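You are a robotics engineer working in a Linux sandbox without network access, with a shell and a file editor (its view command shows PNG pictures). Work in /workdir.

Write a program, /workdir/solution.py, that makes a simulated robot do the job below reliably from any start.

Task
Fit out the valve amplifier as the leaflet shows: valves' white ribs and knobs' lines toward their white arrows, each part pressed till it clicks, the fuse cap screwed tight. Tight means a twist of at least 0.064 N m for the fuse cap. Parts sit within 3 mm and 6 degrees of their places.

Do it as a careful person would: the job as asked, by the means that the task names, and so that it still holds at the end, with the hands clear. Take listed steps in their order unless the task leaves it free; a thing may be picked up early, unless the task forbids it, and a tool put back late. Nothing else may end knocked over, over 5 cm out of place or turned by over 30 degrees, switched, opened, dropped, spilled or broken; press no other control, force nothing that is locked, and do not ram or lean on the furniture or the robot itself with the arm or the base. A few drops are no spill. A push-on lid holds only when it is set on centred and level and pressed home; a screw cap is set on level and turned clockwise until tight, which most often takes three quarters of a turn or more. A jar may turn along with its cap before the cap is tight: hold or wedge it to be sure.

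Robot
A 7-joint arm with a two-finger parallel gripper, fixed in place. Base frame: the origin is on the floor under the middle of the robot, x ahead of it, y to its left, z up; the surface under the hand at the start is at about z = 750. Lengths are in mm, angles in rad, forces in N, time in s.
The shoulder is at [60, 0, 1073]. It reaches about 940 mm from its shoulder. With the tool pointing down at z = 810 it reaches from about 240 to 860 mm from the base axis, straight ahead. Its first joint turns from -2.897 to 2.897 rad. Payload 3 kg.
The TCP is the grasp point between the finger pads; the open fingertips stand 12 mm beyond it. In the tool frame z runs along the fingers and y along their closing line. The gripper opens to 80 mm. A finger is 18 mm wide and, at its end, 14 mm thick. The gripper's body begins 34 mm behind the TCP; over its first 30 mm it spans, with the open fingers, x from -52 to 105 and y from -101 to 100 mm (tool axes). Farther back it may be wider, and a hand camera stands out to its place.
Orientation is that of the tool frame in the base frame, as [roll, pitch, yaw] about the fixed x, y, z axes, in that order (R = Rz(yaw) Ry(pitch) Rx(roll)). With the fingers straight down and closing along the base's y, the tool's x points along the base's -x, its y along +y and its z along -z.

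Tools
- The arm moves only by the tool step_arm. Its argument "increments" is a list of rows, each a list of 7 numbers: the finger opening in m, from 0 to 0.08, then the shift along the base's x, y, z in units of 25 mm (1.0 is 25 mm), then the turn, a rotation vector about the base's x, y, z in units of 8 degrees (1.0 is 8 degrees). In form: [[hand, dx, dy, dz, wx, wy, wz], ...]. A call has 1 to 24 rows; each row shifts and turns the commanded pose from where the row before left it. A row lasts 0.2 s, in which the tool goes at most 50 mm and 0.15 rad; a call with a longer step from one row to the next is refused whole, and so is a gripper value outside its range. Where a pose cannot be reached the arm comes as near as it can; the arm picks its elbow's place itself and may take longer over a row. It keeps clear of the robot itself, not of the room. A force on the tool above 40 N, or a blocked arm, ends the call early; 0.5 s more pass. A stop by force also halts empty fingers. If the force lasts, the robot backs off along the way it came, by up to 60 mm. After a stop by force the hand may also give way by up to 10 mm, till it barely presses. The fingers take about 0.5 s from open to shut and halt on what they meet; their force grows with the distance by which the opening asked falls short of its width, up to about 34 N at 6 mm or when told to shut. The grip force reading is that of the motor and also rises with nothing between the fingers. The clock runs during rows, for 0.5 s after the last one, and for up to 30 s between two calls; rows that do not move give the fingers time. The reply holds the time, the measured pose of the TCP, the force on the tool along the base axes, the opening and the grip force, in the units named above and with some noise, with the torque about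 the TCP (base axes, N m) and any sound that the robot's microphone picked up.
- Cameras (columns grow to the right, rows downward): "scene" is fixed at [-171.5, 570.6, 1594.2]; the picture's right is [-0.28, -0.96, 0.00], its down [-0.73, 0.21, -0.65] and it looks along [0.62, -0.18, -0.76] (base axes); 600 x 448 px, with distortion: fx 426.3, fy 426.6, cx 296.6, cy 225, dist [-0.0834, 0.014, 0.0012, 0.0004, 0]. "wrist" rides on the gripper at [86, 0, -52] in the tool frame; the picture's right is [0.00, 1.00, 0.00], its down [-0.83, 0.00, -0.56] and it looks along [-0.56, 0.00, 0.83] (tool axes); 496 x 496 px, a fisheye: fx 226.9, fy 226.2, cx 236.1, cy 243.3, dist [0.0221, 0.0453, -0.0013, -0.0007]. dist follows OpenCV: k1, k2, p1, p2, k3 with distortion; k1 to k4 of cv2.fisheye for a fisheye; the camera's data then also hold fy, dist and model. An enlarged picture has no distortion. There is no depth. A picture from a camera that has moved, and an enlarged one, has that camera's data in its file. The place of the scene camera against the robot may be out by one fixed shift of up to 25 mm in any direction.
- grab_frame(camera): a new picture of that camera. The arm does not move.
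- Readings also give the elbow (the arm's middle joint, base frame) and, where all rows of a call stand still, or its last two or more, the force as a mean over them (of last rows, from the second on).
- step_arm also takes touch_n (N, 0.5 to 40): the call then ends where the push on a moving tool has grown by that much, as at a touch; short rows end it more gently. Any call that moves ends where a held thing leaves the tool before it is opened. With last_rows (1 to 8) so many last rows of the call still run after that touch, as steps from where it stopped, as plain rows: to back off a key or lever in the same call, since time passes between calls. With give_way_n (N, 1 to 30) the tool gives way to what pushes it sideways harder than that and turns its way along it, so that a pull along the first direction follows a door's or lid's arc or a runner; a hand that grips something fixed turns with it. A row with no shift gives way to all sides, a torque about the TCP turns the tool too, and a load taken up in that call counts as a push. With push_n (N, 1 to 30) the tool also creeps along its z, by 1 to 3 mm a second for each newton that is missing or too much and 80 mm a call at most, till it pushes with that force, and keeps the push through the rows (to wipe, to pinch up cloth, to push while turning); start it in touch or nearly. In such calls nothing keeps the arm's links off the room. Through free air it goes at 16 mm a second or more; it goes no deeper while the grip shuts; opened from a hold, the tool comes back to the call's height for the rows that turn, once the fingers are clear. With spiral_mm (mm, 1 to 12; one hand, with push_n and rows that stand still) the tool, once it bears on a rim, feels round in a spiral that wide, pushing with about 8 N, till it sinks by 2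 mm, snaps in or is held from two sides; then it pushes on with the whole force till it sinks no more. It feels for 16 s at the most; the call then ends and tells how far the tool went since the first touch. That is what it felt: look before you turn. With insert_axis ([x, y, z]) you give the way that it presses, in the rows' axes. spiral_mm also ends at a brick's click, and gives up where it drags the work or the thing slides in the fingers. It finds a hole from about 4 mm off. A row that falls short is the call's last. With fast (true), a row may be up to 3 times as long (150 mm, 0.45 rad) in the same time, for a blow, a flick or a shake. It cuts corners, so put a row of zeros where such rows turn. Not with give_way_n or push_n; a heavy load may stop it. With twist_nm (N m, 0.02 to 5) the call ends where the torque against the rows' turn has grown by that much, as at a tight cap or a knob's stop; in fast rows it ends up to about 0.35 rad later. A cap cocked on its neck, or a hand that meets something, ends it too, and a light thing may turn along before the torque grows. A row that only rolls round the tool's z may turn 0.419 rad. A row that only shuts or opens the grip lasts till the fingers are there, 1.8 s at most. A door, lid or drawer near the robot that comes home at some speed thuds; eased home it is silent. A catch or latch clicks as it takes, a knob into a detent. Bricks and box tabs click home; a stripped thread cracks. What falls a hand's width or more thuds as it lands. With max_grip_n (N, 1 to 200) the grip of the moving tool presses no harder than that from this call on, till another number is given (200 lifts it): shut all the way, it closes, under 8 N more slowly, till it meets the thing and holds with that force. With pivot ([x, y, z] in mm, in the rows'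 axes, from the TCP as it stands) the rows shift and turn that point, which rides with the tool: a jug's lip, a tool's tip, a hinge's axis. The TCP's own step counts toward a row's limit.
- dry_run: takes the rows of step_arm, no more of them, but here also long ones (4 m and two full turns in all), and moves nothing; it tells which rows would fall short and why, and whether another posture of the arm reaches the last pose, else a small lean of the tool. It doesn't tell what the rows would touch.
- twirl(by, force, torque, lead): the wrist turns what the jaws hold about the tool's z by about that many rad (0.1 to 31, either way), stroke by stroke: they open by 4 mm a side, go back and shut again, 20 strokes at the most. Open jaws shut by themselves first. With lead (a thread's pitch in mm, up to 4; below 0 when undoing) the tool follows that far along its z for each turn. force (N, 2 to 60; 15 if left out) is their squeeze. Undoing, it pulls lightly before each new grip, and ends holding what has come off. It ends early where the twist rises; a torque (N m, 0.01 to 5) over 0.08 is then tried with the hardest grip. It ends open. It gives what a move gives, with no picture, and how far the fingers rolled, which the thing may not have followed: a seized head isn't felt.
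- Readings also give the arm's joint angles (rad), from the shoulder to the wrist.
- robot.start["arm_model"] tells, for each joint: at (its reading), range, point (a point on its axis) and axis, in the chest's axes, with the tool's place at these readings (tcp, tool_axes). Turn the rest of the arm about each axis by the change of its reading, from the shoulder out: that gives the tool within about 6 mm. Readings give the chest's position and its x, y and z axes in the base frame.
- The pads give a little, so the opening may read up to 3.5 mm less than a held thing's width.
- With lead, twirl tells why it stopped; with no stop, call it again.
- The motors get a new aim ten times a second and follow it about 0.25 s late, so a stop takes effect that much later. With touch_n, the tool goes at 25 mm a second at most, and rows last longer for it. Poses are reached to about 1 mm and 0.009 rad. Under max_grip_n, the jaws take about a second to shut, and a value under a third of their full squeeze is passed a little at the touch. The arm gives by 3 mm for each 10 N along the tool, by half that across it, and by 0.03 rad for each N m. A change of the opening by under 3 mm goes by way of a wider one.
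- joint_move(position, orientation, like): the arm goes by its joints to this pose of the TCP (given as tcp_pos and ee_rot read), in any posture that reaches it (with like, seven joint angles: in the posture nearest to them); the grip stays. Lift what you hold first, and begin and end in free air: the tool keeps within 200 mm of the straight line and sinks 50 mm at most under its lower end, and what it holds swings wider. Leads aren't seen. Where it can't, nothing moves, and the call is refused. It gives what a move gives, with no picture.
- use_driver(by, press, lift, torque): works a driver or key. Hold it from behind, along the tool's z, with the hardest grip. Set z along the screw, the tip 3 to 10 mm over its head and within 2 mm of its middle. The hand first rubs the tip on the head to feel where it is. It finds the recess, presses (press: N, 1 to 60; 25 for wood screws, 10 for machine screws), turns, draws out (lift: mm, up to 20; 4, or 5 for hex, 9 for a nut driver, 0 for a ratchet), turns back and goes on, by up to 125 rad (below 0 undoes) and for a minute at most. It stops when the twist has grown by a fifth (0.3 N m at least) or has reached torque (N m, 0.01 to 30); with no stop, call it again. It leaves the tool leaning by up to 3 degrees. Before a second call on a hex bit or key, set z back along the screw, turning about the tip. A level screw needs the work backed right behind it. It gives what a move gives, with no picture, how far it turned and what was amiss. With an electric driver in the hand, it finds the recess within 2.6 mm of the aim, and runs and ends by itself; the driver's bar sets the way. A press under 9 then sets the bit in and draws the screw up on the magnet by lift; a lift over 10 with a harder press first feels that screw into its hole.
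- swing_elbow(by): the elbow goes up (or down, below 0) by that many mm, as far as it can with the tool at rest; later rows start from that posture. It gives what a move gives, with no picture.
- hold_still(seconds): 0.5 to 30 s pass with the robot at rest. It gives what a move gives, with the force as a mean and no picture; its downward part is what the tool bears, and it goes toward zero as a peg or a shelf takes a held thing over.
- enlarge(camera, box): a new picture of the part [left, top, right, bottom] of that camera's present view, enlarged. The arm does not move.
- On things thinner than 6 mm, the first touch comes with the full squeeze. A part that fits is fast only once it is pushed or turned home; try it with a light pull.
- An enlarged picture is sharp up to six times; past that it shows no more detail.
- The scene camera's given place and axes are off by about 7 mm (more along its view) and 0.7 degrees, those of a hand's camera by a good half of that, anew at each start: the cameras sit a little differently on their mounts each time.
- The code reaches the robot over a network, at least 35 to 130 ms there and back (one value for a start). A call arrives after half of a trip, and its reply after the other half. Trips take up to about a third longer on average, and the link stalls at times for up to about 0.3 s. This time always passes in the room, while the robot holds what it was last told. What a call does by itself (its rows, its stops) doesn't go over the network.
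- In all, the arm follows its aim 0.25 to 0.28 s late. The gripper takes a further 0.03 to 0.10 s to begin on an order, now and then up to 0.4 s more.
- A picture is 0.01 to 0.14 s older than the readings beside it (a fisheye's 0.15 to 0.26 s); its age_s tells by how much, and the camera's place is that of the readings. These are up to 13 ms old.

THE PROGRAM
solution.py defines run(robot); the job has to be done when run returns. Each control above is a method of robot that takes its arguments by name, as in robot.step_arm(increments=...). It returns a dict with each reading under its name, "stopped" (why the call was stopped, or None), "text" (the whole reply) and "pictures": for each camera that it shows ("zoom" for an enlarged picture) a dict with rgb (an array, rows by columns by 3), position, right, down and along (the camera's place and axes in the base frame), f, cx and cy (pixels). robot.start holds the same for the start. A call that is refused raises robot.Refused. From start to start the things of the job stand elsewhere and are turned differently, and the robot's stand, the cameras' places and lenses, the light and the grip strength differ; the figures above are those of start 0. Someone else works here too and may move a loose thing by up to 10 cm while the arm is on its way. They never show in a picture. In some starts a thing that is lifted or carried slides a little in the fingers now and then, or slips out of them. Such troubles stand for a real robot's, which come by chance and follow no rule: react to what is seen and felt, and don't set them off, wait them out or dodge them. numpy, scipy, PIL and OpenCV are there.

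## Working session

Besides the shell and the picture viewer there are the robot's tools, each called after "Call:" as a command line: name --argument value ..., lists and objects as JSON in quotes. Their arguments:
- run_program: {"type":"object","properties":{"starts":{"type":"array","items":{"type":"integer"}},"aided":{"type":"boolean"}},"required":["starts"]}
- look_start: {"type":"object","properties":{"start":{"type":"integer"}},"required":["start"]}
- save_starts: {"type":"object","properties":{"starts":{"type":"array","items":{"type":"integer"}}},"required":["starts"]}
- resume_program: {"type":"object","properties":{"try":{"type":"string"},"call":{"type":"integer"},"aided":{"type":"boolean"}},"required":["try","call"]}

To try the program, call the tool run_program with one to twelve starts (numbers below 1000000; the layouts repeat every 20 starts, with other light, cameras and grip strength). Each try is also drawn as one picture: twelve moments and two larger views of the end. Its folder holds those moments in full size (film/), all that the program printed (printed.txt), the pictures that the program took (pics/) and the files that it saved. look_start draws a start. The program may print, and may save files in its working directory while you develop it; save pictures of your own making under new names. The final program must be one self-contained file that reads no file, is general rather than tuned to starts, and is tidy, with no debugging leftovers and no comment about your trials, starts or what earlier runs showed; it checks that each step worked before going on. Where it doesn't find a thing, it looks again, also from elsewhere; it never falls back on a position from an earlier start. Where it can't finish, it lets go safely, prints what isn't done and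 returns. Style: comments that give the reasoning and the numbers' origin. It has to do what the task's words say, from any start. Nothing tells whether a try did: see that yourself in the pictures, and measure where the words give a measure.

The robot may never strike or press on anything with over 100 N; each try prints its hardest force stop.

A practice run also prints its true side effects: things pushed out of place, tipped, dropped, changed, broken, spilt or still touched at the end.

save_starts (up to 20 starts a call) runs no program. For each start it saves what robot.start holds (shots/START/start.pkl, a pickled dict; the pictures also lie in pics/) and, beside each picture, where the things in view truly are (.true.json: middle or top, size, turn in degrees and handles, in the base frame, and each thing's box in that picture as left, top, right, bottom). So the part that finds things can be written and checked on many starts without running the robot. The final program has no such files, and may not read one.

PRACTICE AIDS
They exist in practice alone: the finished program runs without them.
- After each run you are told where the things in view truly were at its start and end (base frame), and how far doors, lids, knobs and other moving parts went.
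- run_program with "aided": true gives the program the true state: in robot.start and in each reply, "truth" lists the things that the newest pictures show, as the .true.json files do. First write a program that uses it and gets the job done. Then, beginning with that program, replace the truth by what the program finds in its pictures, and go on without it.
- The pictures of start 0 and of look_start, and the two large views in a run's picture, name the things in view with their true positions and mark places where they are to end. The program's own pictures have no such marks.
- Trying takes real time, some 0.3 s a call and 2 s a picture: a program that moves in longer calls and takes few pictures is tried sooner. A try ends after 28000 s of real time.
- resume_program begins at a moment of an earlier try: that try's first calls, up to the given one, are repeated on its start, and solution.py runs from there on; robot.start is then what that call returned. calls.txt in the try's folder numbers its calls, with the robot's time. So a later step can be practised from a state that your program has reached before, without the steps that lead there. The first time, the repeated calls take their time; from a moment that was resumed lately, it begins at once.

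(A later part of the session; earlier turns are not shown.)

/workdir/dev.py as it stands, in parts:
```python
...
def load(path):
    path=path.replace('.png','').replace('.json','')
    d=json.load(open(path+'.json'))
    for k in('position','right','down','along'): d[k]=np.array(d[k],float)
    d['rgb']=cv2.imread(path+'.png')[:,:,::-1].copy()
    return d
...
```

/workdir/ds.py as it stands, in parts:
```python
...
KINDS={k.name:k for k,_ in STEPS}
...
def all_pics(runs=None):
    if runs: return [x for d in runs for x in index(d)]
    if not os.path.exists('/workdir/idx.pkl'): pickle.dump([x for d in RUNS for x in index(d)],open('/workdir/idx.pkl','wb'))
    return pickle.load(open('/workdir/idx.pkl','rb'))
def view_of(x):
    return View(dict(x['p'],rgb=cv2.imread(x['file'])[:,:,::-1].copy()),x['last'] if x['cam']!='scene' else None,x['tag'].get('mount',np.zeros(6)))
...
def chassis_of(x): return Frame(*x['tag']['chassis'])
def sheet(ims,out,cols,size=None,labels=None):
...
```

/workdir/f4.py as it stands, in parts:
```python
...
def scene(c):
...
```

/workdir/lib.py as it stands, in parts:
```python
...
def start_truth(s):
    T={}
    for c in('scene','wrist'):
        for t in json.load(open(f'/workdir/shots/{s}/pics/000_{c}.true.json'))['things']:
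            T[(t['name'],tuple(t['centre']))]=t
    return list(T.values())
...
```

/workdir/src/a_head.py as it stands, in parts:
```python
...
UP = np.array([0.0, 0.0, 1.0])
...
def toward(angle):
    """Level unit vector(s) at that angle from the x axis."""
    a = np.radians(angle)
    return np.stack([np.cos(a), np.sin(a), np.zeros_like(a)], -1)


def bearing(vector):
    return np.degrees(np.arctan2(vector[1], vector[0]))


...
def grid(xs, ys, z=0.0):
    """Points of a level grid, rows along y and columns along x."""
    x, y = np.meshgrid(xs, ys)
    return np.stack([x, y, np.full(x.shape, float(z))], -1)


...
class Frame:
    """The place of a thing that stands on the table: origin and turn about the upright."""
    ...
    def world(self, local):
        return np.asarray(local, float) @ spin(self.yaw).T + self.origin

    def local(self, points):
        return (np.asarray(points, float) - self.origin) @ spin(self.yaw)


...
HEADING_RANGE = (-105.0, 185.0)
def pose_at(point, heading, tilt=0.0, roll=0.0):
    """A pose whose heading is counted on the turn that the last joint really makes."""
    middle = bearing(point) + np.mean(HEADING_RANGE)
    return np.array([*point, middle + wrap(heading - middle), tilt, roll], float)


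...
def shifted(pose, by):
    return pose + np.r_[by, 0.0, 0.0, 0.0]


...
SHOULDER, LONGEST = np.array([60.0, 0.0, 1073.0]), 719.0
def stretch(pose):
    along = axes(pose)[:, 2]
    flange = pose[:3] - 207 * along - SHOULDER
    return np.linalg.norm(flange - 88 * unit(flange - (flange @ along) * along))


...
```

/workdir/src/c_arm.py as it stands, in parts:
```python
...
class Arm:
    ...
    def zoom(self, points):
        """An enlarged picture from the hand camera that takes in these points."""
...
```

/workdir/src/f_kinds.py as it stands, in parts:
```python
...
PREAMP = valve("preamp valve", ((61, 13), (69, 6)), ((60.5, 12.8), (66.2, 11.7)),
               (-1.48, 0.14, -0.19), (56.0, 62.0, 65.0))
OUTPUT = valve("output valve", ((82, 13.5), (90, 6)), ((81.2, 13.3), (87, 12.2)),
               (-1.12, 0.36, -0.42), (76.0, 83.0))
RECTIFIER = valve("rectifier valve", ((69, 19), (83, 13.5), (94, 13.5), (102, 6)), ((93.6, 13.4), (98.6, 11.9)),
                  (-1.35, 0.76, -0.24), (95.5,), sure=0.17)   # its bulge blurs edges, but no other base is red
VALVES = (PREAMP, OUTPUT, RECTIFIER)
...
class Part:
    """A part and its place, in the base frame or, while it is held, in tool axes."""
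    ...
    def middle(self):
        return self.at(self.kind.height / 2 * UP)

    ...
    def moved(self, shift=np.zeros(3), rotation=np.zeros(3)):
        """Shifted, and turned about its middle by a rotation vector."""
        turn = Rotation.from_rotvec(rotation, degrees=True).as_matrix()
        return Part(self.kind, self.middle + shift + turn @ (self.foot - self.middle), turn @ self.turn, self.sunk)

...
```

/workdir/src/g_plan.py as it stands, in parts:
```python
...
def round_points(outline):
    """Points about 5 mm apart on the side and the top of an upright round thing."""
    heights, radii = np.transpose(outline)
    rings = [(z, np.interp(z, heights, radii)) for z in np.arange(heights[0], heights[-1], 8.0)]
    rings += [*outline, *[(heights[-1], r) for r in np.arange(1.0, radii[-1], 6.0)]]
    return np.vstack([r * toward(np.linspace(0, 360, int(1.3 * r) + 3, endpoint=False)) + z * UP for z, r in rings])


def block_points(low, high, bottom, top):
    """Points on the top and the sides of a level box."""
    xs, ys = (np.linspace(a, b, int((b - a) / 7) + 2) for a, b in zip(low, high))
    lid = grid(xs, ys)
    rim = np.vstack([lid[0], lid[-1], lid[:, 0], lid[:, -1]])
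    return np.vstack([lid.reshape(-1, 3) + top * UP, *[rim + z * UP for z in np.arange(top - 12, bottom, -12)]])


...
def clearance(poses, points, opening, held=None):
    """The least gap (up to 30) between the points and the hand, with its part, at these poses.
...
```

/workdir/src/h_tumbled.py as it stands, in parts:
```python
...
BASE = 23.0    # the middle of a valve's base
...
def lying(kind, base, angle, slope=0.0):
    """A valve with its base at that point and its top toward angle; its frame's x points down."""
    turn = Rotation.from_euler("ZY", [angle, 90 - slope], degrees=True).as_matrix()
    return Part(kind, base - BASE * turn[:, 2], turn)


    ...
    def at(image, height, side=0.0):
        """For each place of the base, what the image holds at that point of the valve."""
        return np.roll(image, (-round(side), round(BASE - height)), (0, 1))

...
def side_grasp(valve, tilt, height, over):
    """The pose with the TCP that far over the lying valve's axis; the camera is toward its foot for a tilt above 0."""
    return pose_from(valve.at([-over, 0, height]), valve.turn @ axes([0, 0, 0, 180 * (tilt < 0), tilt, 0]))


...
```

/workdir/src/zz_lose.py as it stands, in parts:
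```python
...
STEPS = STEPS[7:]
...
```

```bash
cd /workdir && ls *.png | head -60; cat ds.py lib.py f13.py; cat src/e_leaflet.py | head -30
```

```text
from lib import *
KINDS={k.name:k for k,_ in STEPS}
RUNS=sorted(glob.glob('/workdir/runs/02[0-2]_start*'))
def true_part(t):
    k=KINDS[t['name']]
    return Part(k,np.array([*t['centre'][:2],t['foot_top_z'][0]],float),spin(t['yaw']+(k.mark or 0.0)))
def index(d):
    """pictures of a run without pixels"""
    st=pickle.load(open(d+'/start.pkl','rb')); calls=pickle.load(open(d+'/calls.pkl','rb'))
    files=[f for f in sorted(glob.glob(d+'/pics/*.png'),key=lambda f:int(os.path.basename(f).split('_')[0])) if not os.path.basename(f).startswith('000_')]
    out=[]; last=st; k=0; truth=[]
    for n,(name,kw,r,chain,tag) in enumerate(calls,1):
        if 'tcp_pos' in r: last={a:r[a] for a in ('tcp_pos','ee_rot','opening')}
        for cam,p in r['pictures'].items():
            if cam=='wrist' or 'white' in tag: truth=r.get('truth',[])
            if k<len(files): out.append(dict(run=os.path.basename(d),n=n,p=p,last=last,truth=truth,tag=tag,what=tag.get('what'),file=files[k],cam=cam,chain=chain))
            k+=1
    return out
def all_pics(runs=None):
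    if runs: return [x for d in runs for x in index(d)]
    if not os.path.exists('/workdir/idx.pkl'): pickle.dump([x for d in RUNS for x in index(d)],open('/workdir/idx.pkl','wb'))
    return pickle.load(open('/workdir/idx.pkl','rb'))
def view_of(x):
    return View(dict(x['p'],rgb=cv2.imread(x['file'])[:,:,::-1].copy()),x['last'] if x['cam']!='scene' else None,x['tag'].get('mount',np.zeros(6)))
def part_of(x):
    n,f,t=x['tag']['part']; return Part(KINDS[n],f.copy(),t.copy())
def chassis_of(x): return Frame(*x['tag']['chassis'])
def sheet(ims,out,cols,size=None,labels=None):
    ims=[np.clip(i,0,255).astype(np.uint8) for i in ims]
    if size: ims=[cv2.resize(i,(size,size*i.shape[0]//i.shape[1]),interpolation=cv2.INTER_AREA) for i in ims]
    h=max(i.shape[0] for i in ims); w=max(i.shape[1] for i in ims); rows=-(-len(ims)//cols)
    M=np.zeros((rows*h,cols*w,3),np.uint8)
    for k,i in enumerate(ims):
        i=np.ascontiguousarray(i if i.ndim==3 else np.dstack([i]*3))
        if labels: cv2.putText(i,str(labels[k]),(3,12),0,0.42,(0,255,0),1)
        M[k//cols*h:k//cols*h+i.shape[0],k%cols*w:k%cols*w+i.shape[1]]=i
    cv2.imwrite(out,M[:,:,::-1])
import glob, pickle, json, sys, time
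exec(''.join(open(f).read() for f in sorted(glob.glob('/workdir/src/[a-y]_*.py'))))
np.set_printoptions(precision=2,suppress=True,linewidth=200)
def start_truth(s):
    T={}
    for c in('scene','wrist'):
        for t in json.load(open(f'/workdir/shots/{s}/pics/000_{c}.true.json'))['things']:
            T[(t['name'],tuple(t['centre']))]=t
    return list(T.values())
import os
def load_run(d):
    """start reading, list of (call no, View, truth, tag, chain)"""
    st=pickle.load(open(d+'/start.pkl','rb')); calls=pickle.load(open(d+'/calls.pkl','rb'))
    files=[f for f in sorted(glob.glob(d+'/pics/*.png'),key=lambda f:int(os.path.basename(f).split('_')[0])) if not os.path.basename(f).startswith('000_')]
    out=[]; last=st; k=0
    for n,(name,kw,r,chain,tag) in enumerate(calls,1):
        if 'tcp_pos' in r: last=r
        for cam,p in r['pictures'].items():
            p=dict(p,rgb=cv2.imread(files[k])[:,:,::-1].copy()); k+=1
            out.append(dict(n=n,view=View(p,last if cam!='scene' else None),truth=r.get('truth',[]),tag=tag,chain=chain,file=files[k-1],cam=cam))
    return st,out
from f4 import *
print(stretch(np.array([842.4,175.5,882.1,107.9,13.6,0])),stretch(np.array([840.9,176.4,915.3,107.8,13.6,0])))
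import f4
for c in cases:
    k=KINDS[c['kind']]
    if k not in VALVES or abs(c['turn'][2,2])>.9: continue
    part=Part(k,c['foot'],c['turn']); pts,ch,tray=scene(c); pts=pts[:-len(block_points((-96,-96),(96,96),0,20))]; t0=time.time()
    for clear in (0,1):
        if clear:
            if k is not PREAMP: break
            L=tray.local(pts); pts=pts[np.hypot(np.abs(L[:,0])-64,L[:,1])>25]
        m=plan_standing_up(part,tray,pts,ch.yaw+90)
        if m:
            v,g,l=m; e=v.in_tool(g).in_room(l)
            print(c['run'][-3:],k.name[:6],clear,g.round(),'h',((g[:3]-v.foot)@v.turn).round(),'->',l.round(),'UP' if e.turn[2,2]>.9 else 'bed %d'%wrap(bearing(e.turn[:,2])-bearing(e.middle)),tray.local(e.middle).round(),'%.1fs'%(time.time()-t0)); break
    if not m: print(c['run'][-3:],k.name,'none %.1fs'%(time.time()-t0))


# ---------------------------------------------------------------- the leaflet

# An A3 sheet on a stand, measured in pictures: it leans back by 30 degrees. It is by far the
# tallest thing near the work, so the hand has to know where it stands. Its frame lies on the
# table under the middle of its lower edge.
SHEET_HALF_WIDTH, SHEET_LOW, SHEET_HIGH, SHEET_LEAN = 211.0, 4.0, 308.0, np.radians(30.0)


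def on_sheet(across, up):
    across, up = np.broadcast_arrays(across, up)
    return np.stack([across, up * np.sin(SHEET_LEAN), up * np.cos(SHEET_LEAN)], -1).reshape(-1, 3)


def sheet_border(inset):
    across, up = np.linspace(-190, 190, 16), np.linspace(25, 285, 14)
    side = SHEET_HALF_WIDTH - inset
    return np.vstack([on_sheet(across, SHEET_LOW + inset), on_sheet(across, SHEET_HIGH - inset),
                      on_sheet(side, up), on_sheet(-side, up)])


def climb(score, start, steps, halvings):
    """Hill climbing on a shrinking grid; score rates rows of candidates."""
    best, steps = np.array(start, float), np.array(steps, float)
    moves = np.array(list(product((0, -1, 1), repeat=len(best))))
    for _ in range(40):
        values = score(best + moves * steps)
        pick = values.argmax()
        best = best + moves[pick] * stepsls: cannot access '*.png': No such file or directory
```

```bash
cd /workdir && cat f4.py; ls; ls /tmp/*.png 2>/dev/null | head -40; python3 - <<'EOF'
from lib import *
import collections
names=collections.defaultdict(list)
for s in range(20):
    T=start_truth(s); c=[t for t in T if t['name']=='amplifier chassis'][0]; ch=Frame(np.r_[c['centre'][:2],750],c['yaw'] if 'yaw' in c else c['turn'])
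    for t in T:
        if t['name'] not in [k.name for k,_ in STEPS]+['amplifier chassis']: names[t['name']].append((ch.local(t['centre']).round().astype(int).tolist(), np.round(t.get('size',[0])).astype(int).tolist()))
for n,v in names.items(): print(n,len(v),v[0][1],[a[0][:2] for a in v[:12]])
EOF
```

```text
from ds import *
X=pickle.load(open('idx5.pkl','rb'))
N=[x for x in X if x['what']=='near']
offs=[90,-90,-97,30,88,88,90,-97,-92,-90,0,-95,-137,-92,143,-170,85,-88,-90,-92,90,77,90,88]
seen=[];cases=[]
for x in N:
    key=(x['run'],tuple(x['tag']['spot']))
    if key in seen: continue
    seen.append(key)
    t=min(x['truth'],key=lambda t:np.linalg.norm(np.array(t['centre'])-x['tag']['spot']))
    k=KINDS[t['name']]; a=t['yaw']+offs[len(seen)-1]
    turn=Rotation.from_euler('ZY',[a,t['tilt']],degrees=True).as_matrix()
    cases.append(dict(run=x['run'],x=x,kind=k.name,foot=np.array(t['centre'])-turn[:,2]*k.height/2,turn=turn))
pickle.dump(cases,open('cases.pkl','wb'))
def scene(c):
    x=c['x'];k=KINDS[c['kind']]; ch=chassis_of(x); lf=Frame(*x['tag']['leaflet'])
    T=start_truth(int(c['run'][-3:])%20)
    n={'capacitor':7,'preamp valve':10,'rectifier valve':13,'output valve':14}[k.name]
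    own=[chassis_points()]+[Part(kk,np.r_[p[:2],kk.sits]).at(round_points(kk.outline)) for kk,p in STEPS[:n]]
    pts=[ch.world(np.vstack(own)),lf.world(leaflet_points())]
    want=Counter(kk.name for kk,_ in STEPS[n+1:])
    for t in T:
        if want[t['name']]>0: want[t['name']]-=1; pts.append(true_part(t).at(round_points(KINDS[t['name']].outline)))
    caps=[t for t in T if t['name'] in('capacitor','valve shield')]
    pre=[np.array(t['centre'][:2]) for t in T if t['name']=='preamp valve']
    mid=max(pre,key=lambda p:ch.local([*p,0])[1])
    tray=Frame(np.r_[mid,750],caps[0]['yaw'])
    pts.append(tray.world(block_points((-96,-96),(96,96),0,20)))
    return np.vstack(pts),ch,tray
if __name__=='__main__':
  for c in cases:
    k=KINDS[c['kind']]; part=Part(k,c['foot'],c['turn']); pts,ch,tray=scene(c)
    pts=np.vstack([pts,np.r_[part.middle[:2],750]+grid(np.arange(-180,181,6),np.arange(-180,181,6)).reshape(-1,3)])
    pts=pts[np.linalg.norm(pts-part.middle,axis=1)<260]
    res={}
    for tau in (45,55,65,75,90,105,120,-60,-70,-80,-90,-105,-120):
        best=(-1,)
        for phi in (0,-10,10,-20,20,-30,30):
            tool=part.turn@axes(np.array([0,0,0,phi+(0 if tau>0 else 180),tau,0.]))
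            for h in np.r_[23,np.arange(42,k.height+1,10.),k.height-1]:
                for d in (3,8):
                    up=tool[:,2]-part.turn[:,2]*(tool[:,2]@part.turn[:,2])
                    pose=pose_from(part.at(h*UP)-d*unit(up),tool)
                    if not in_reach(pose): continue
                    w=2*np.interp(h,*np.transpose(k.outline))
                    best=max(best,(round(clearance([pose],pts,w+8),1),phi,int(h),d))
        res[tau]=best
    print(c['run'][-3:],k.name[:6],ch.local(part.middle).round(),int(np.hypot(*part.middle[:2])),'top',int(wrap(bearing(part.turn[:,2])-bearing(part.middle))),{t:b for t,b in res.items() if b[0]>=3}, 'unreach' if max(res.values())[0]<0 else '')
__pycache__
ba1.py
base.py
build.sh
c1.py
c2.py
c3.py
c4.py
c5.py
cases.pkl
col.py
d1.py
d2.py
dev.py
ds.py
e1.py
f1.py
f10.py
f11.py
f12.py
f13.py
f2.py
f3.py
f4.py
f5.py
f6.py
f7.py
f8.py
f8_0.pkl
f8_1.pkl
f9.py
fall.py
final_v1.py
final_v2.py
h1.py
idx.pkl
idx2.pkl
idx3.pkl
idx4.pkl
idx5.pkl
j1.py
j2.py
j3.py
j4.py
j5.py
j6.py
j7.py
k1.py
k2.py
k3.py
l1.py
lib.py
m1.py
meas1.py
meas2.py
meas3.py
meas4.py
mkres.py
mont.py
n1.py
pics
r1.py
r2.pkl
r2.py
r3.py
runs
s1.py
s2.py
s3.py
sh.sh
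shots
solution.py
src
src_bak1
src_bak2
start0
sub.py
t1.py
t2.py
t3.py
t4.py
t5.py
t6.py
v1.py
white.pkl
xbase.py
y1.py
y2.py
y3.py
y4.py
y5.py
y6.py
/tmp/a.png
/tmp/b.png
/tmp/m.png
/tmp/m0.png
/tmp/m12.png
/tmp/m18.png
/tmp/m2.png
/tmp/m301.png
/tmp/m310.png
/tmp/m311.png
/tmp/m6.png
```

```bash
cd /workdir && cat > g1.py <<'EOF'
from ds import *
import collections
runs=sorted(glob.glob('/workdir/runs/039_start*'))
X=all_pics(runs); pickle.dump(X,open('idx6.pkl','wb'))
X5=pickle.load(open('idx5.pkl','rb'))
names=collections.defaultdict(dict)
for x in X+X5:
    if 'chassis' not in x['tag']: continue
    ch=chassis_of(x)
    for t in x['truth']:
        if t['name'] not in KINDS and t['name'] not in('amplifier chassis',): names[t['name']][x['run']]=(ch.local(t['centre']).round().astype(int).tolist(),np.round(t.get('size',[0])).astype(int).tolist())
for n,v in names.items(): v=list(v.values()); print(n,len(v),v[0][1],[a[0][:2] for a in v[:14]])
x=[x for x in X if x['cam']=='scene' and x['run'].endswith('424')][0]
y=[x for x in X if x['cam']=='wrist' and x['run'].endswith('424')][0]
sheet([view_of(x).rgb,view_of(y).rgb],'/tmp/a.png',2)
EOF
timeout 550 python3 g1.py
```

```text
valve stand 2 [190, 190, 20] [[282, -86], [284, -38]]
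tumbler 2 [80, 78, 92] [[235, 225], [206, 262]]
headphone lead 2 [0] [[-130, 259], [-160, 279]]
song book 1 [155, 210, 14] [[390, 260]]
knob board 1 [170, 95, 18] [[-307, -87]]
leaflet 1 [420, 193, 265] [[-391, 98]]
microphone lead 1 [0] [[-233, 389]]
usb stick 1 [18, 8, 53] [[-462, 358]]
```

View /tmp/a.png

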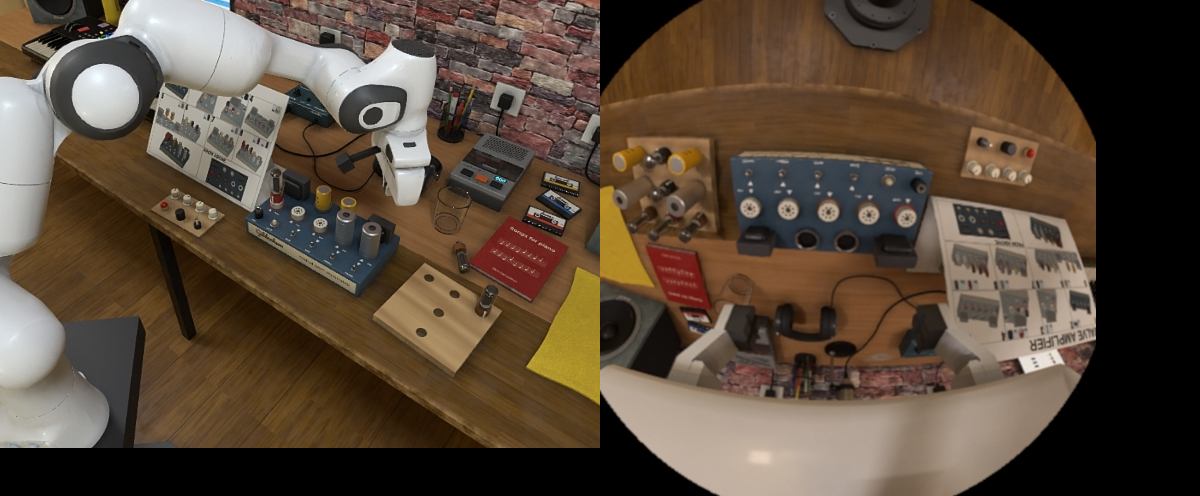

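```bash
cd /workdir && cat > g2.py <<'EOF'
from f4 import *
X6=pickle.load(open('idx6.pkl','rb'))
# run, kind, true centre (base), axis bearing, tilt
new=[(420,'p',[650,113,785],[48,-132],93),(421,'r',[890,329,768],[-38,142],85),(422,'r',[704,210,768],[-170],85),(423,'r',[681,213,768],[-150],85),
(424,'o',[883,278,765],[-100],91),(425,'o',None,[-84],91),(426,'r',None,[-148],85),(426,'o',[919,175,765],[-84,96],91),(428,'r',[785,534,768],[24,-156],85),(429,'p',[762,81,785],[130,-50],93),(430,'r',[525,419,822],[133],86),(431,'p',[763,134,785],[-40],93)]
K={'p':PREAMP,'r':RECTIFIER,'o':OUTPUT}
C=[c for c in cases if KINDS[c['kind']] in VALVES and abs(c['turn'][2,2])<.9]
for run,k,cen,bs,tilt in new:
    x=[x for x in X6 if x['run'].endswith(str(run)) and 'leaflet' in x['tag']][-1]; ch=chassis_of(x)
    if cen is None: cen=ch.world({425:[261,-41,35],426:[274,-28,38]}[run])
    for b in bs[:1]:
        turn=Rotation.from_euler('ZY',[b,tilt],degrees=True).as_matrix()
        C.append(dict(run=x['run'],x=x,kind=K[k].name,foot=np.array(cen)-turn[:,2]*K[k].height/2,turn=turn))
out=[]
for c in C:
    k=KINDS[c['kind']]; pts,ch,tray=scene(c); pts=pts[:-len(block_points((-96,-96),(96,96),0,20))]
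    p=Part(k,c['foot'],c['turn']); ax=p.turn[:,2]
    out.append((c['run'][-3:],k.name,p.at(BASE*UP),bearing(ax),np.degrees(np.arcsin(ax[2])),pts,(ch.origin,ch.yaw),(tray.origin,tray.yaw)))
pickle.dump(out,open('lie.pkl','wb'))
import matplotlib
EOF
timeout 550 python3 g2.py 2>&1 | tail -1; cat > g3.py <<'EOF'
from ds import *
L=[(r,lying(KINDS[n],b,a,s),pts,Frame(*ch),Frame(*tr)) for r,n,b,a,s,pts,ch,tr in pickle.load(open('lie.pkl','rb'))]
if __name__=='__main__':
  ims=[]
  for r,p,pts,ch,tray in L:
    im=np.full((230,330,3),255,np.uint8)
    def px(P): l=ch.local(P); return np.c_[(l[:,0]+180)*.5,(250-l[:,1])*.5].astype(int)
    T=tray.world(block_points((-95,-95),(95,95),0,20))
    for P,col in((T,(220,190,140)),(pts[np.argsort(pts[:,2])],None),(p.at(round_points(p.kind.outline)),(255,0,0))):
        for q,z in zip(px(P),P[:,2]): cv2.circle(im,tuple(map(int,q)),1,col or (0,0,255) if col or z>850 else (170,200,255),-1)
    for q in px(860*toward(np.arange(-30,80,1.))): cv2.circle(im,tuple(map(int,q)),1,(0,0,0),-1)
    ims.append(im)
  sheet(ims,'/tmp/a.png',6,labels=[f'{r} {p.kind.name[:3]} z{p.middle[2]-750:.0f} s{np.degrees(np.arcsin(p.turn[2,2])):.0f}' for r,p,*_ in L]); print(len(L))
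EOF
timeout 550 python3 g3.py
```

```text
ModuleNotFoundError: No module named 'matplotlib'
33
```

View /tmp/a.png

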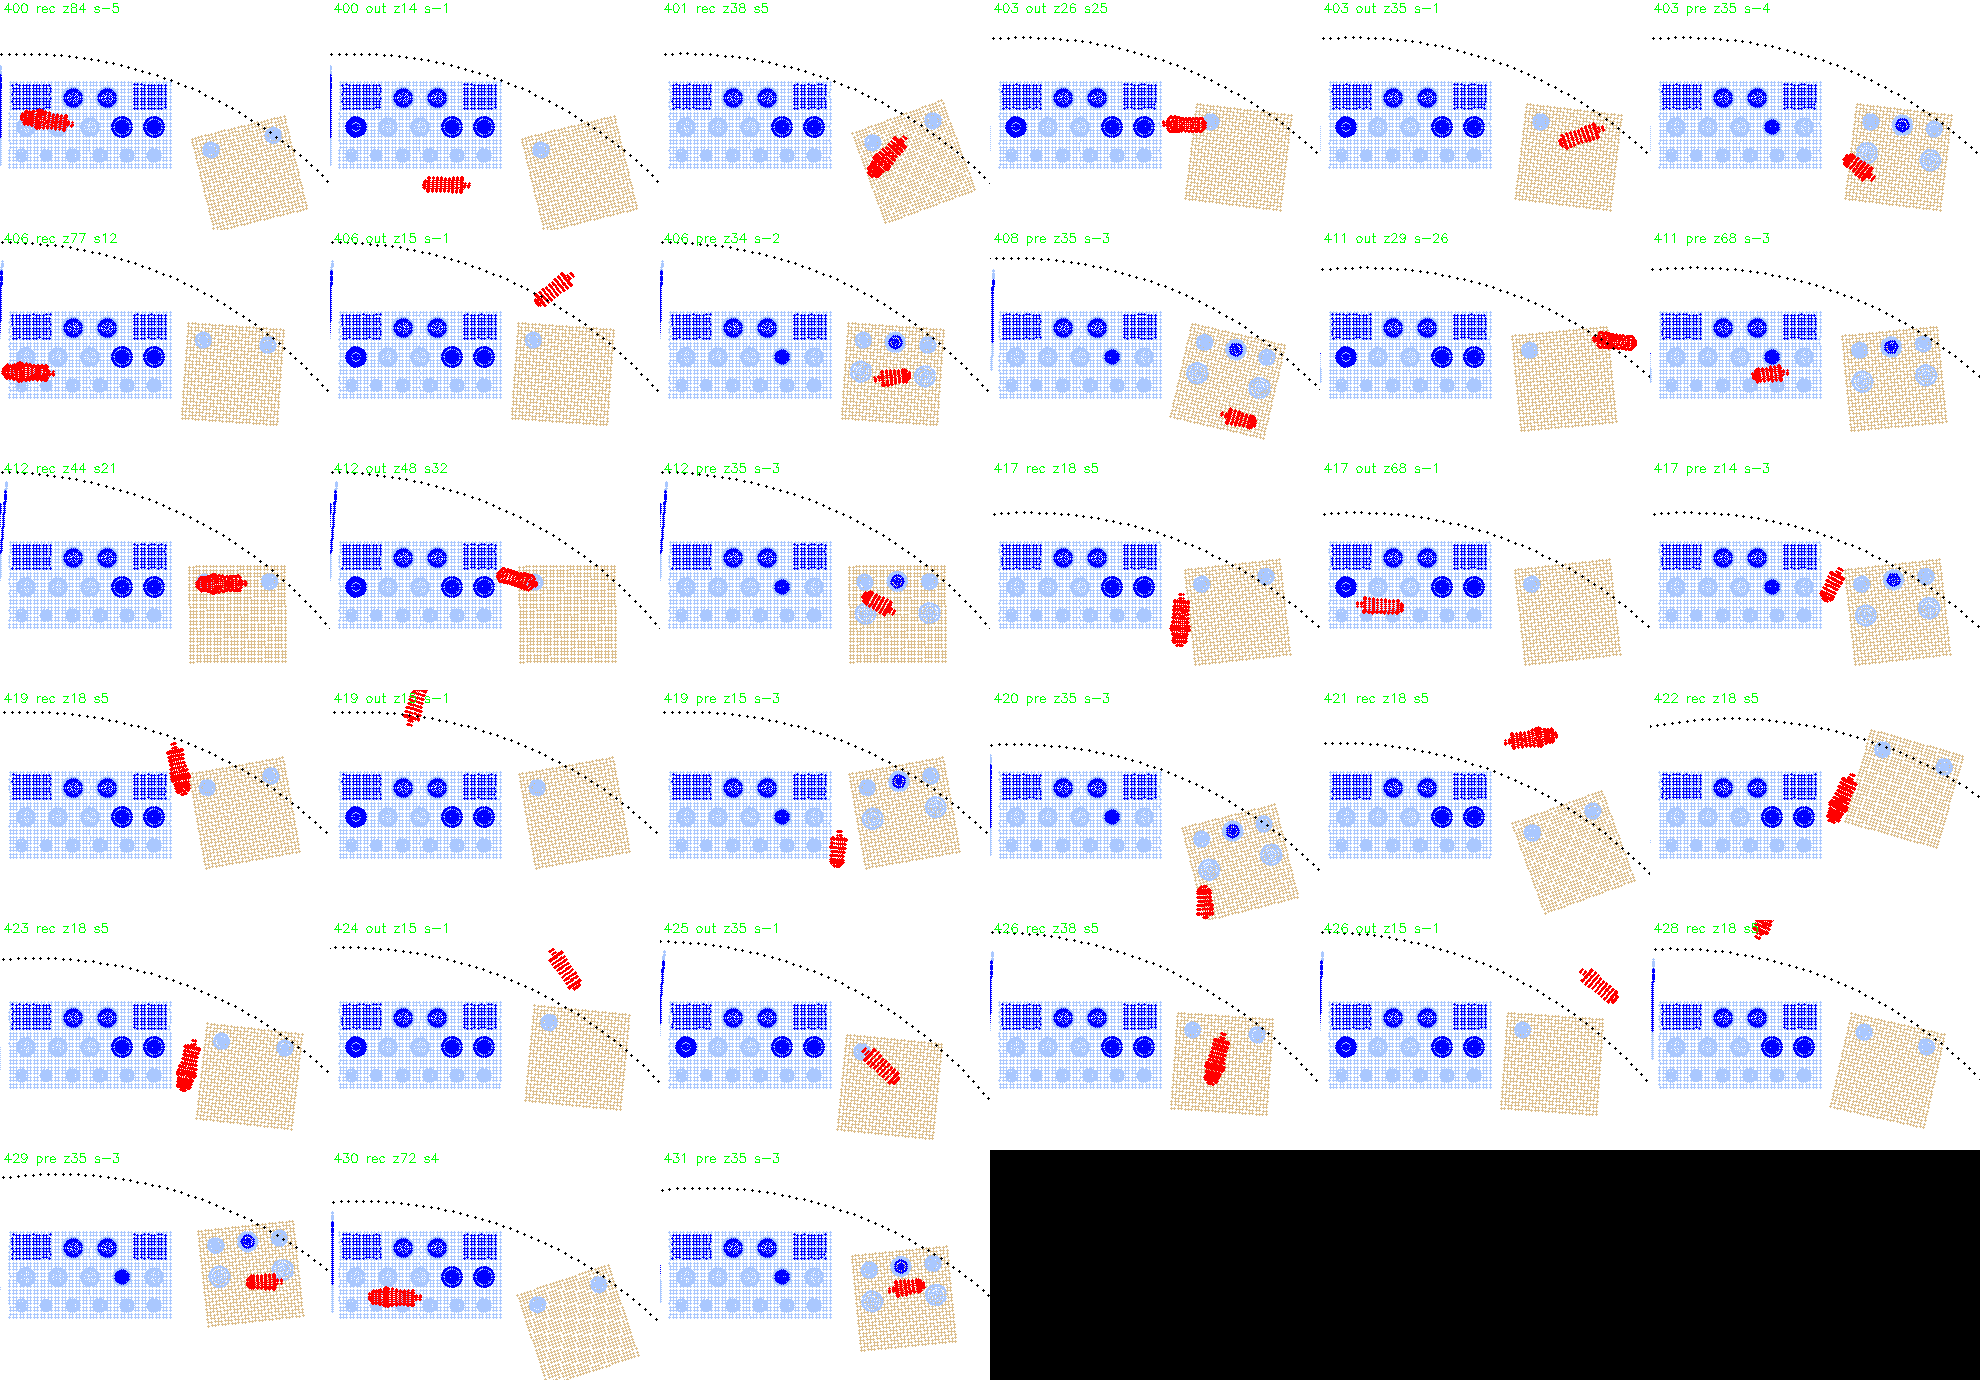

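```bash
cd /workdir && for r in 024_start112 027_start149 028_start203 028_start205 028_start209 031_start219 032_start308 033_start310 033_start311; do echo == $r $(cat runs/$r/printed.txt | cut -c1-110 | tr '\n' '|' | cut -c1-420); done; ls runs | cut -c1-3 | uniq -c | tr '\n' ' '; grep -n -i "leaflet" -l runs/00*/solution.py | head -3; ls pics | head -30
```

```text
== 024_start112 fuse, attempt 1: the hand has no room to take the fuse|lamp jewel, attempt 1: the lamp jewel is no longer where it was|lamp jewel, attempt 2: the lamp jewel is no longer where it was|valve shield, attempt 1: the valve shield has left the fingers|output valve, attempt 1: the output valve does not point at its arrow|All parts are fitted, and the fuse cap is tight.|
== 027_start149 fuse, attempt 1: injected: put back|lamp jewel, attempt 1: injected: put back|fuse cap, attempt 1: injected: put back|pointer knob, attempt 1: injected: put back|capacitor, attempt 1: injected: put back|preamp valve, attempt 1: injected: put back|valve shield, attempt 1: injected: put back|rectifier valve, attempt 1: the rectifier valve has left the fingers|output valve, attempt 1: injected: put back|output valve, at
== 028_start203 output valve, attempt 1: the output valve has left the fingers|All parts are fitted, and the fuse cap is tight.|
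== 028_start205 valve shield, attempt 1: the valve shield has left the fingers|rectifier valve, attempt 1: the rectifier valve has left the fingers|rectifier valve, attempt 2: a move was stopped in row 1: the held thing left the tool; the commanded pose is n|All parts are fitted, and the fuse cap is tight.|
== 028_start209 valve shield, attempt 1: the valve shield has left the fingers|All parts are fitted, and the fuse cap is tight.|
== 031_start219 capacitor, attempt 1: the capacitor has left the fingers|All parts are fitted, and the fuse cap is tight.|
== 032_start308 rectifier valve, attempt 1: the rectifier valve has left the fingers|All parts are fitted, and the fuse cap is tight.|
== 033_start310 pointer knob, attempt 1: the pointer knob has left the fingers|pointer knob, attempt 2: no pointer knob is to be seen|pointer knob, attempt 3: no pointer knob is to be seen|pointer knob, attempt 4: no pointer knob is to be seen|pointer knob, attempt 5: no pointer knob is to be seen|pointer knob, attempt 6: no pointer knob is to be seen|Stopped: the pointer knob could not be fitted|Not fitted: pointer knob, capacitor,
== 033_start311 capacitor, attempt 1: the capacitor has left the fingers|All parts are fitted, and the fuse cap is tight.|
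      1 002       1 003       1 004       2 005       1 006       1 007       1 008       1 009       1 010       1 011       1 012       1 013       1 014       1 015       1 016       1 018       1 019       1 020       4 021      12 022       3 023      12 024      12 025       3 026       4 027      12 028       1 029      10 030      12 031      12 032       5 033      10 034       1 035       1 036       1 037       1 038      12 039 f1.png
f12.png
f2.png
f6.png
f9.png
j1.png
j3.png
j4.png
k1.png
l1.png
l2.png
y2.png
y3done.png
y3hand.png
```

```bash
cd /workdir && grep -E "^(!!truth|CAL)" runs/033_start310/x.txt | cut -c1-330 | head -3; python3 - <<'EOF'
from ds import *
X=pickle.load(open('idx6.pkl','rb'))
# find a good view of the leaflet
best=None
for x in X[::3]:
    if x['cam']!='scene' or 'leaflet' not in x['tag']: continue
    best=x;break
import glob
for f in glob.glob('pics/l*.png'): print(f,cv2.imread(f).shape)
cs=pickle.load(open('cases.pkl','rb'))
for c in cs:
    if KINDS[c['kind']] not in VALVES or abs(c['turn'][2,2])>.9: print(c['run'],c['kind'],chassis_of(c['x']).local(c['foot']).round(),c['turn'][2,2])
for r in sorted(glob.glob('runs/034*')): print(r[-3:],[l.split('[')[0].strip() for l in open(r+'/x.txt') if l.startswith('DROP')])
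EOF
ls runs/00[2-9]*/pics | head -40
```

```text
CAL True Frame(origin=array([592.69, 414.01, 750.  ]), yaw=np.float64(-45.199126308299086)) [  2.44   2.36 -17.53] [ 0.1   0.04 -0.34] Frame(origin=array([275.7 , 626.14, 750.  ]), yaw=np.float64(-44.9375)) [181.66 163.22 134.96]
!!truth [([563.0, 357.0, 817.0], 0), ([601.0, 319.0, 817.0], 0), ([513.0, 519.0, 827.0], 123), ([525.0, 395.0, 817.0], 0)]
!!truth [([563.0, 357.0, 817.0], 0), ([601.0, 319.0, 817.0], 0), ([513.0, 519.0, 827.0], 123), ([525.0, 395.0, 817.0], 0)]
pics/l1.png (1092, 1900, 3)
pics/l2.png (765, 1556, 3)
034_start403 capacitor [176. -86.  17.] 1.6653345369377348e-16
034_start408 rectifier valve [ 99.  29. 155.] -0.9659258262890681
034_start417 capacitor [ 152. -193.   17.] 1.6653345369377348e-16
400 ['DROP capacitor 2 14', 'DROP preamp valve 6 10', 'DROP rectifier valve 10 15', 'DROP output valve 5 12']
401 ['DROP capacitor 2 14', 'DROP rectifier valve 2 15']
403 ['DROP capacitor 7 11', 'DROP preamp valve 4 11', 'DROP output valve 5 13', 'DROP output valve 1 14']
405 ['DROP preamp valve 2 9', 'DROP valve shield 3 9', 'DROP rectifier valve 7 15']
406 ['DROP capacitor 5 10', 'DROP preamp valve 3 8', 'DROP rectifier valve 11 15', 'DROP output valve 4 15']
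408 ['DROP preamp valve 2 9', 'DROP valve shield 2 6', 'DROP rectifier valve 7 15', 'DROP output valve 2 11']
411 ['DROP capacitor 2 11', 'DROP preamp valve 16 20', 'DROP rectifier valve 3 15']
412 ['DROP preamp valve 3 7', 'DROP valve shield 3 7', 'DROP rectifier valve 1 15']
417 ['DROP capacitor 5 11', 'DROP preamp valve 3 8', 'DROP rectifier valve 5 15', 'DROP output valve 6 12']
419 ['DROP capacitor 4 11', 'DROP preamp valve 4 9', 'DROP rectifier valve 4 15', 'DROP output valve 9 14']
runs/002_start1/pics:
000_scene.json
000_scene.png
000_wrist.json
000_wrist.png
001_zoom.json
001_zoom.png
002_zoom.json
002_zoom.png
003_zoom.json
003_zoom.png
004_zoom.json
004_zoom.png
005_zoom.json
005_zoom.png
006_zoom.json
006_zoom.png
007_zoom.json
007_zoom.png
008_zoom.json
008_zoom.png

runs/003_start1/pics:
000_scene.json
000_scene.png
000_wrist.json
000_wrist.png
002_zoom.json
002_zoom.png
003_zoom.json
003_zoom.png
004_zoom.json
004_zoom.png
005_zoom.json
005_zoom.png
006_zoom.json
006_zoom.png
010_zoom.json
010_zoom.png
014_zoom.json
```

View /workdir/start0/pics/000_scene.png

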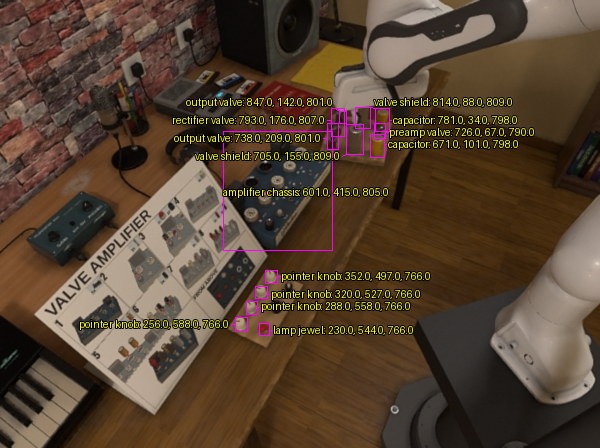

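```bash
cd /workdir && python3 - <<'EOF'
from ds import *
fs=sorted(glob.glob('runs/002_start1/pics/*zoom.png'))[:12]
sheet([cv2.imread(f)[:,:,::-1] for f in fs],'/tmp/a.png',4,size=400,labels=[f[-12:] for f in fs])
EOF
```

```text
(no output)
```

View /tmp/a.png

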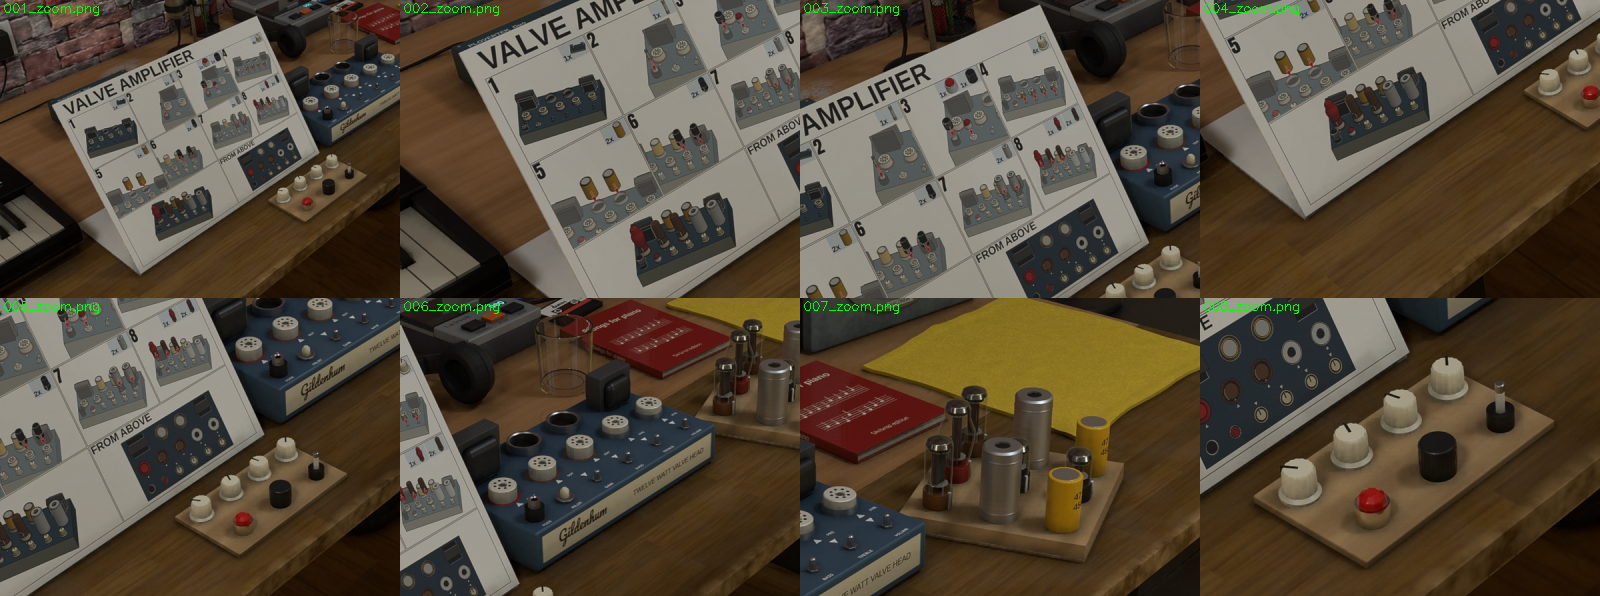

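```bash
cd /workdir && cat > g4.py <<'EOF'
from g3 import *
def width_at(k,h):
    H,R=np.transpose(k.outline); return 2*np.interp(np.linspace(h-12,h+12,9),H,R).max()
def best(p,pts,tray,skews,raise_table,spare=9,reach_spare=14,twists=range(-30,31,10),tilts=(90,75,105,60,120,45,135)):
    k=p.kind
    table=np.r_[p.middle[:2],750]+grid(*[np.arange(-160,161,7.0)]*2).reshape(-1,3)
    table[np.linalg.norm((table-p.middle)[:,:2],axis=1)>k.height/2+20,2]+=raise_table
    P=np.vstack([pts,table,tray.world(block_points([-95]*2,[95]*2,0,20))]); P=P[np.linalg.norm(P-p.middle,axis=1)<280]
    out=[]
    for skew in skews:
      for twist,tilt,sg,h,over in product(twists,tilts,(1,-1),(BASE,45,k.height-25,k.height-12),(5,9)):
        v=p.moved(rotation=twist*p.turn[:,2]); g=side_grasp(v,sg*tilt,h,over)
        g=pose_at(g[:3],g[3]+skew,g[4],g[5])
        if not(stretch(g)<LONGEST-reach_spare and HEADING_RANGE[0]<=g[3]-bearing(g)<=HEADING_RANGE[1]): continue
        w=(width_at(k,h)+18*np.sin(np.radians(abs(skew))))/np.cos(np.radians(skew))+spare
        if w>80: continue
        c=clearance([g],P,w)
        if c>=3 and clearance([shifted(g,15*UP),shifted(g,40*UP)],P,w)>=3: out.append((round(c),skew,twist,sg*tilt,h,over))
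        if c>=9 and out: break
      if out: return max(out)
    return None
part=int(sys.argv[1])
for r,p,pts,ch,tray in L[part::2]:
    res=[]; t0=time.time()
    l=tray.local(pts); k=p.kind
    if k is PREAMP: clear=pts[np.hypot(np.abs(l[:,0])-64,l[:,1])>25]
    else: clear=pts[np.abs(l[:,:2]).max(1)>95]
    for name,P,sk,rt,rs in (('plain',pts,[0],20,14),('flat',pts,[0],0,8),('cleared',clear,[0],0,8),('skew',clear,[20,-20,40,-40],0,8)):
        b=best(p,P,tray,sk,rt,reach_spare=rs)
        if b: res=(name,b); break
    print(r,k.name[:3],ch.local(p.middle).round(),res,'%.0fs'%(time.time()-t0),flush=True)
EOF
(timeout 550 python3 g4.py 0 > /tmp/o0 &  timeout 550 python3 g4.py 1 > /tmp/o1; wait); sort /tmp/o0 /tmp/o1
```

```text
400 out [  53. -119.   14.] [] 18s
400 rec [-86.   9.  84.] ('plain', (8, 0, -20, -105, 23.0, 9)) 1s
401 rec [275. -62.  38.] ('plain', (11, 0, -20, 75, 90, 9)) 0s
403 out [209.   1.  26.] ('cleared', (10, 0, -20, -75, 78, 9)) 5s
403 out [343. -22.  35.] ('plain', (13, 0, -10, 90, 23.0, 9)) 0s
403 pre [239. -86.  35.] ('cleared', (11, 0, -20, -135, 57, 9)) 4s
406 out [269. 132.  15.] ('plain', (11, 0, -10, 90, 78, 9)) 0s
406 pre [285. -45.  34.] ('skew', (11, 40, 0, -135, 23.0, 9)) 7s
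406 rec [-123.  -35.   77.] ('plain', (13, 0, -30, 75, 90, 5)) 0s
408 pre [ 317. -128.   35.] ('plain', (10, 0, 0, 120, 23.0, 5)) 1s
411 out [409.  27.  29.] ('plain', (14, 0, 0, 135, 23.0, 5)) 0s
411 pre [ 61. -38.  68.] [] 12s
412 out [195.  11.  48.] ('plain', (6, 0, 20, 75, 78, 9)) 1s
412 pre [258. -38.  35.] ('skew', (6, -40, -10, 120, 23.0, 9)) 12s
412 rec [263.   2.  44.] ('plain', (9, 0, -10, -105, 77, 9)) 0s
417 out [-60. -42.  68.] ('skew', (3, 40, 10, 90, 78, 9)) 13s
417 pre [185.   1.  14.] [] 11s
417 rec [201. -70.  18.] ('plain', (4, 0, 20, -75, 90, 9)) 1s
419 out [ -8. 224.  15.] ('plain', (13, 0, 0, -105, 23.0, 5)) 0s
419 pre [176. -68.  15.] ('skew', (4, 20, 0, -90, 57, 9)) 5s
419 rec [177.  92.  18.] ('flat', (4, 0, 0, -90, 23.0, 9)) 2s
420 pre [ 249. -178.   35.] ('plain', (13, 0, -20, 105, 23.0, 5)) 0s
421 rec [242. 153.  18.] [] 1s
422 rec [204.  34.  18.] [] 10s
423 rec [197. -41.  18.] [] 10s
424 out [289. 152.  15.] [] 1s
425 out [261. -41.  35.] ('plain', (12, 0, -10, -90, 78, 9)) 0s
426 out [377. 119.  15.] [] 1s
426 rec [274. -28.  38.] ('plain', (12, 0, -20, -90, 90, 9)) 0s
428 rec [ 54. 262.  18.] ('plain', (4, 0, 10, -120, 23.0, 9)) 0s
429 pre [349. -14.  35.] ('cleared', (4, 0, -20, 90, 23.0, 9)) 4s
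430 rec [-51. -45.  72.] ('skew', (10, 20, -10, 90, 77, 9)) 6s
431 pre [313. -25.  35.] [] 7s
```

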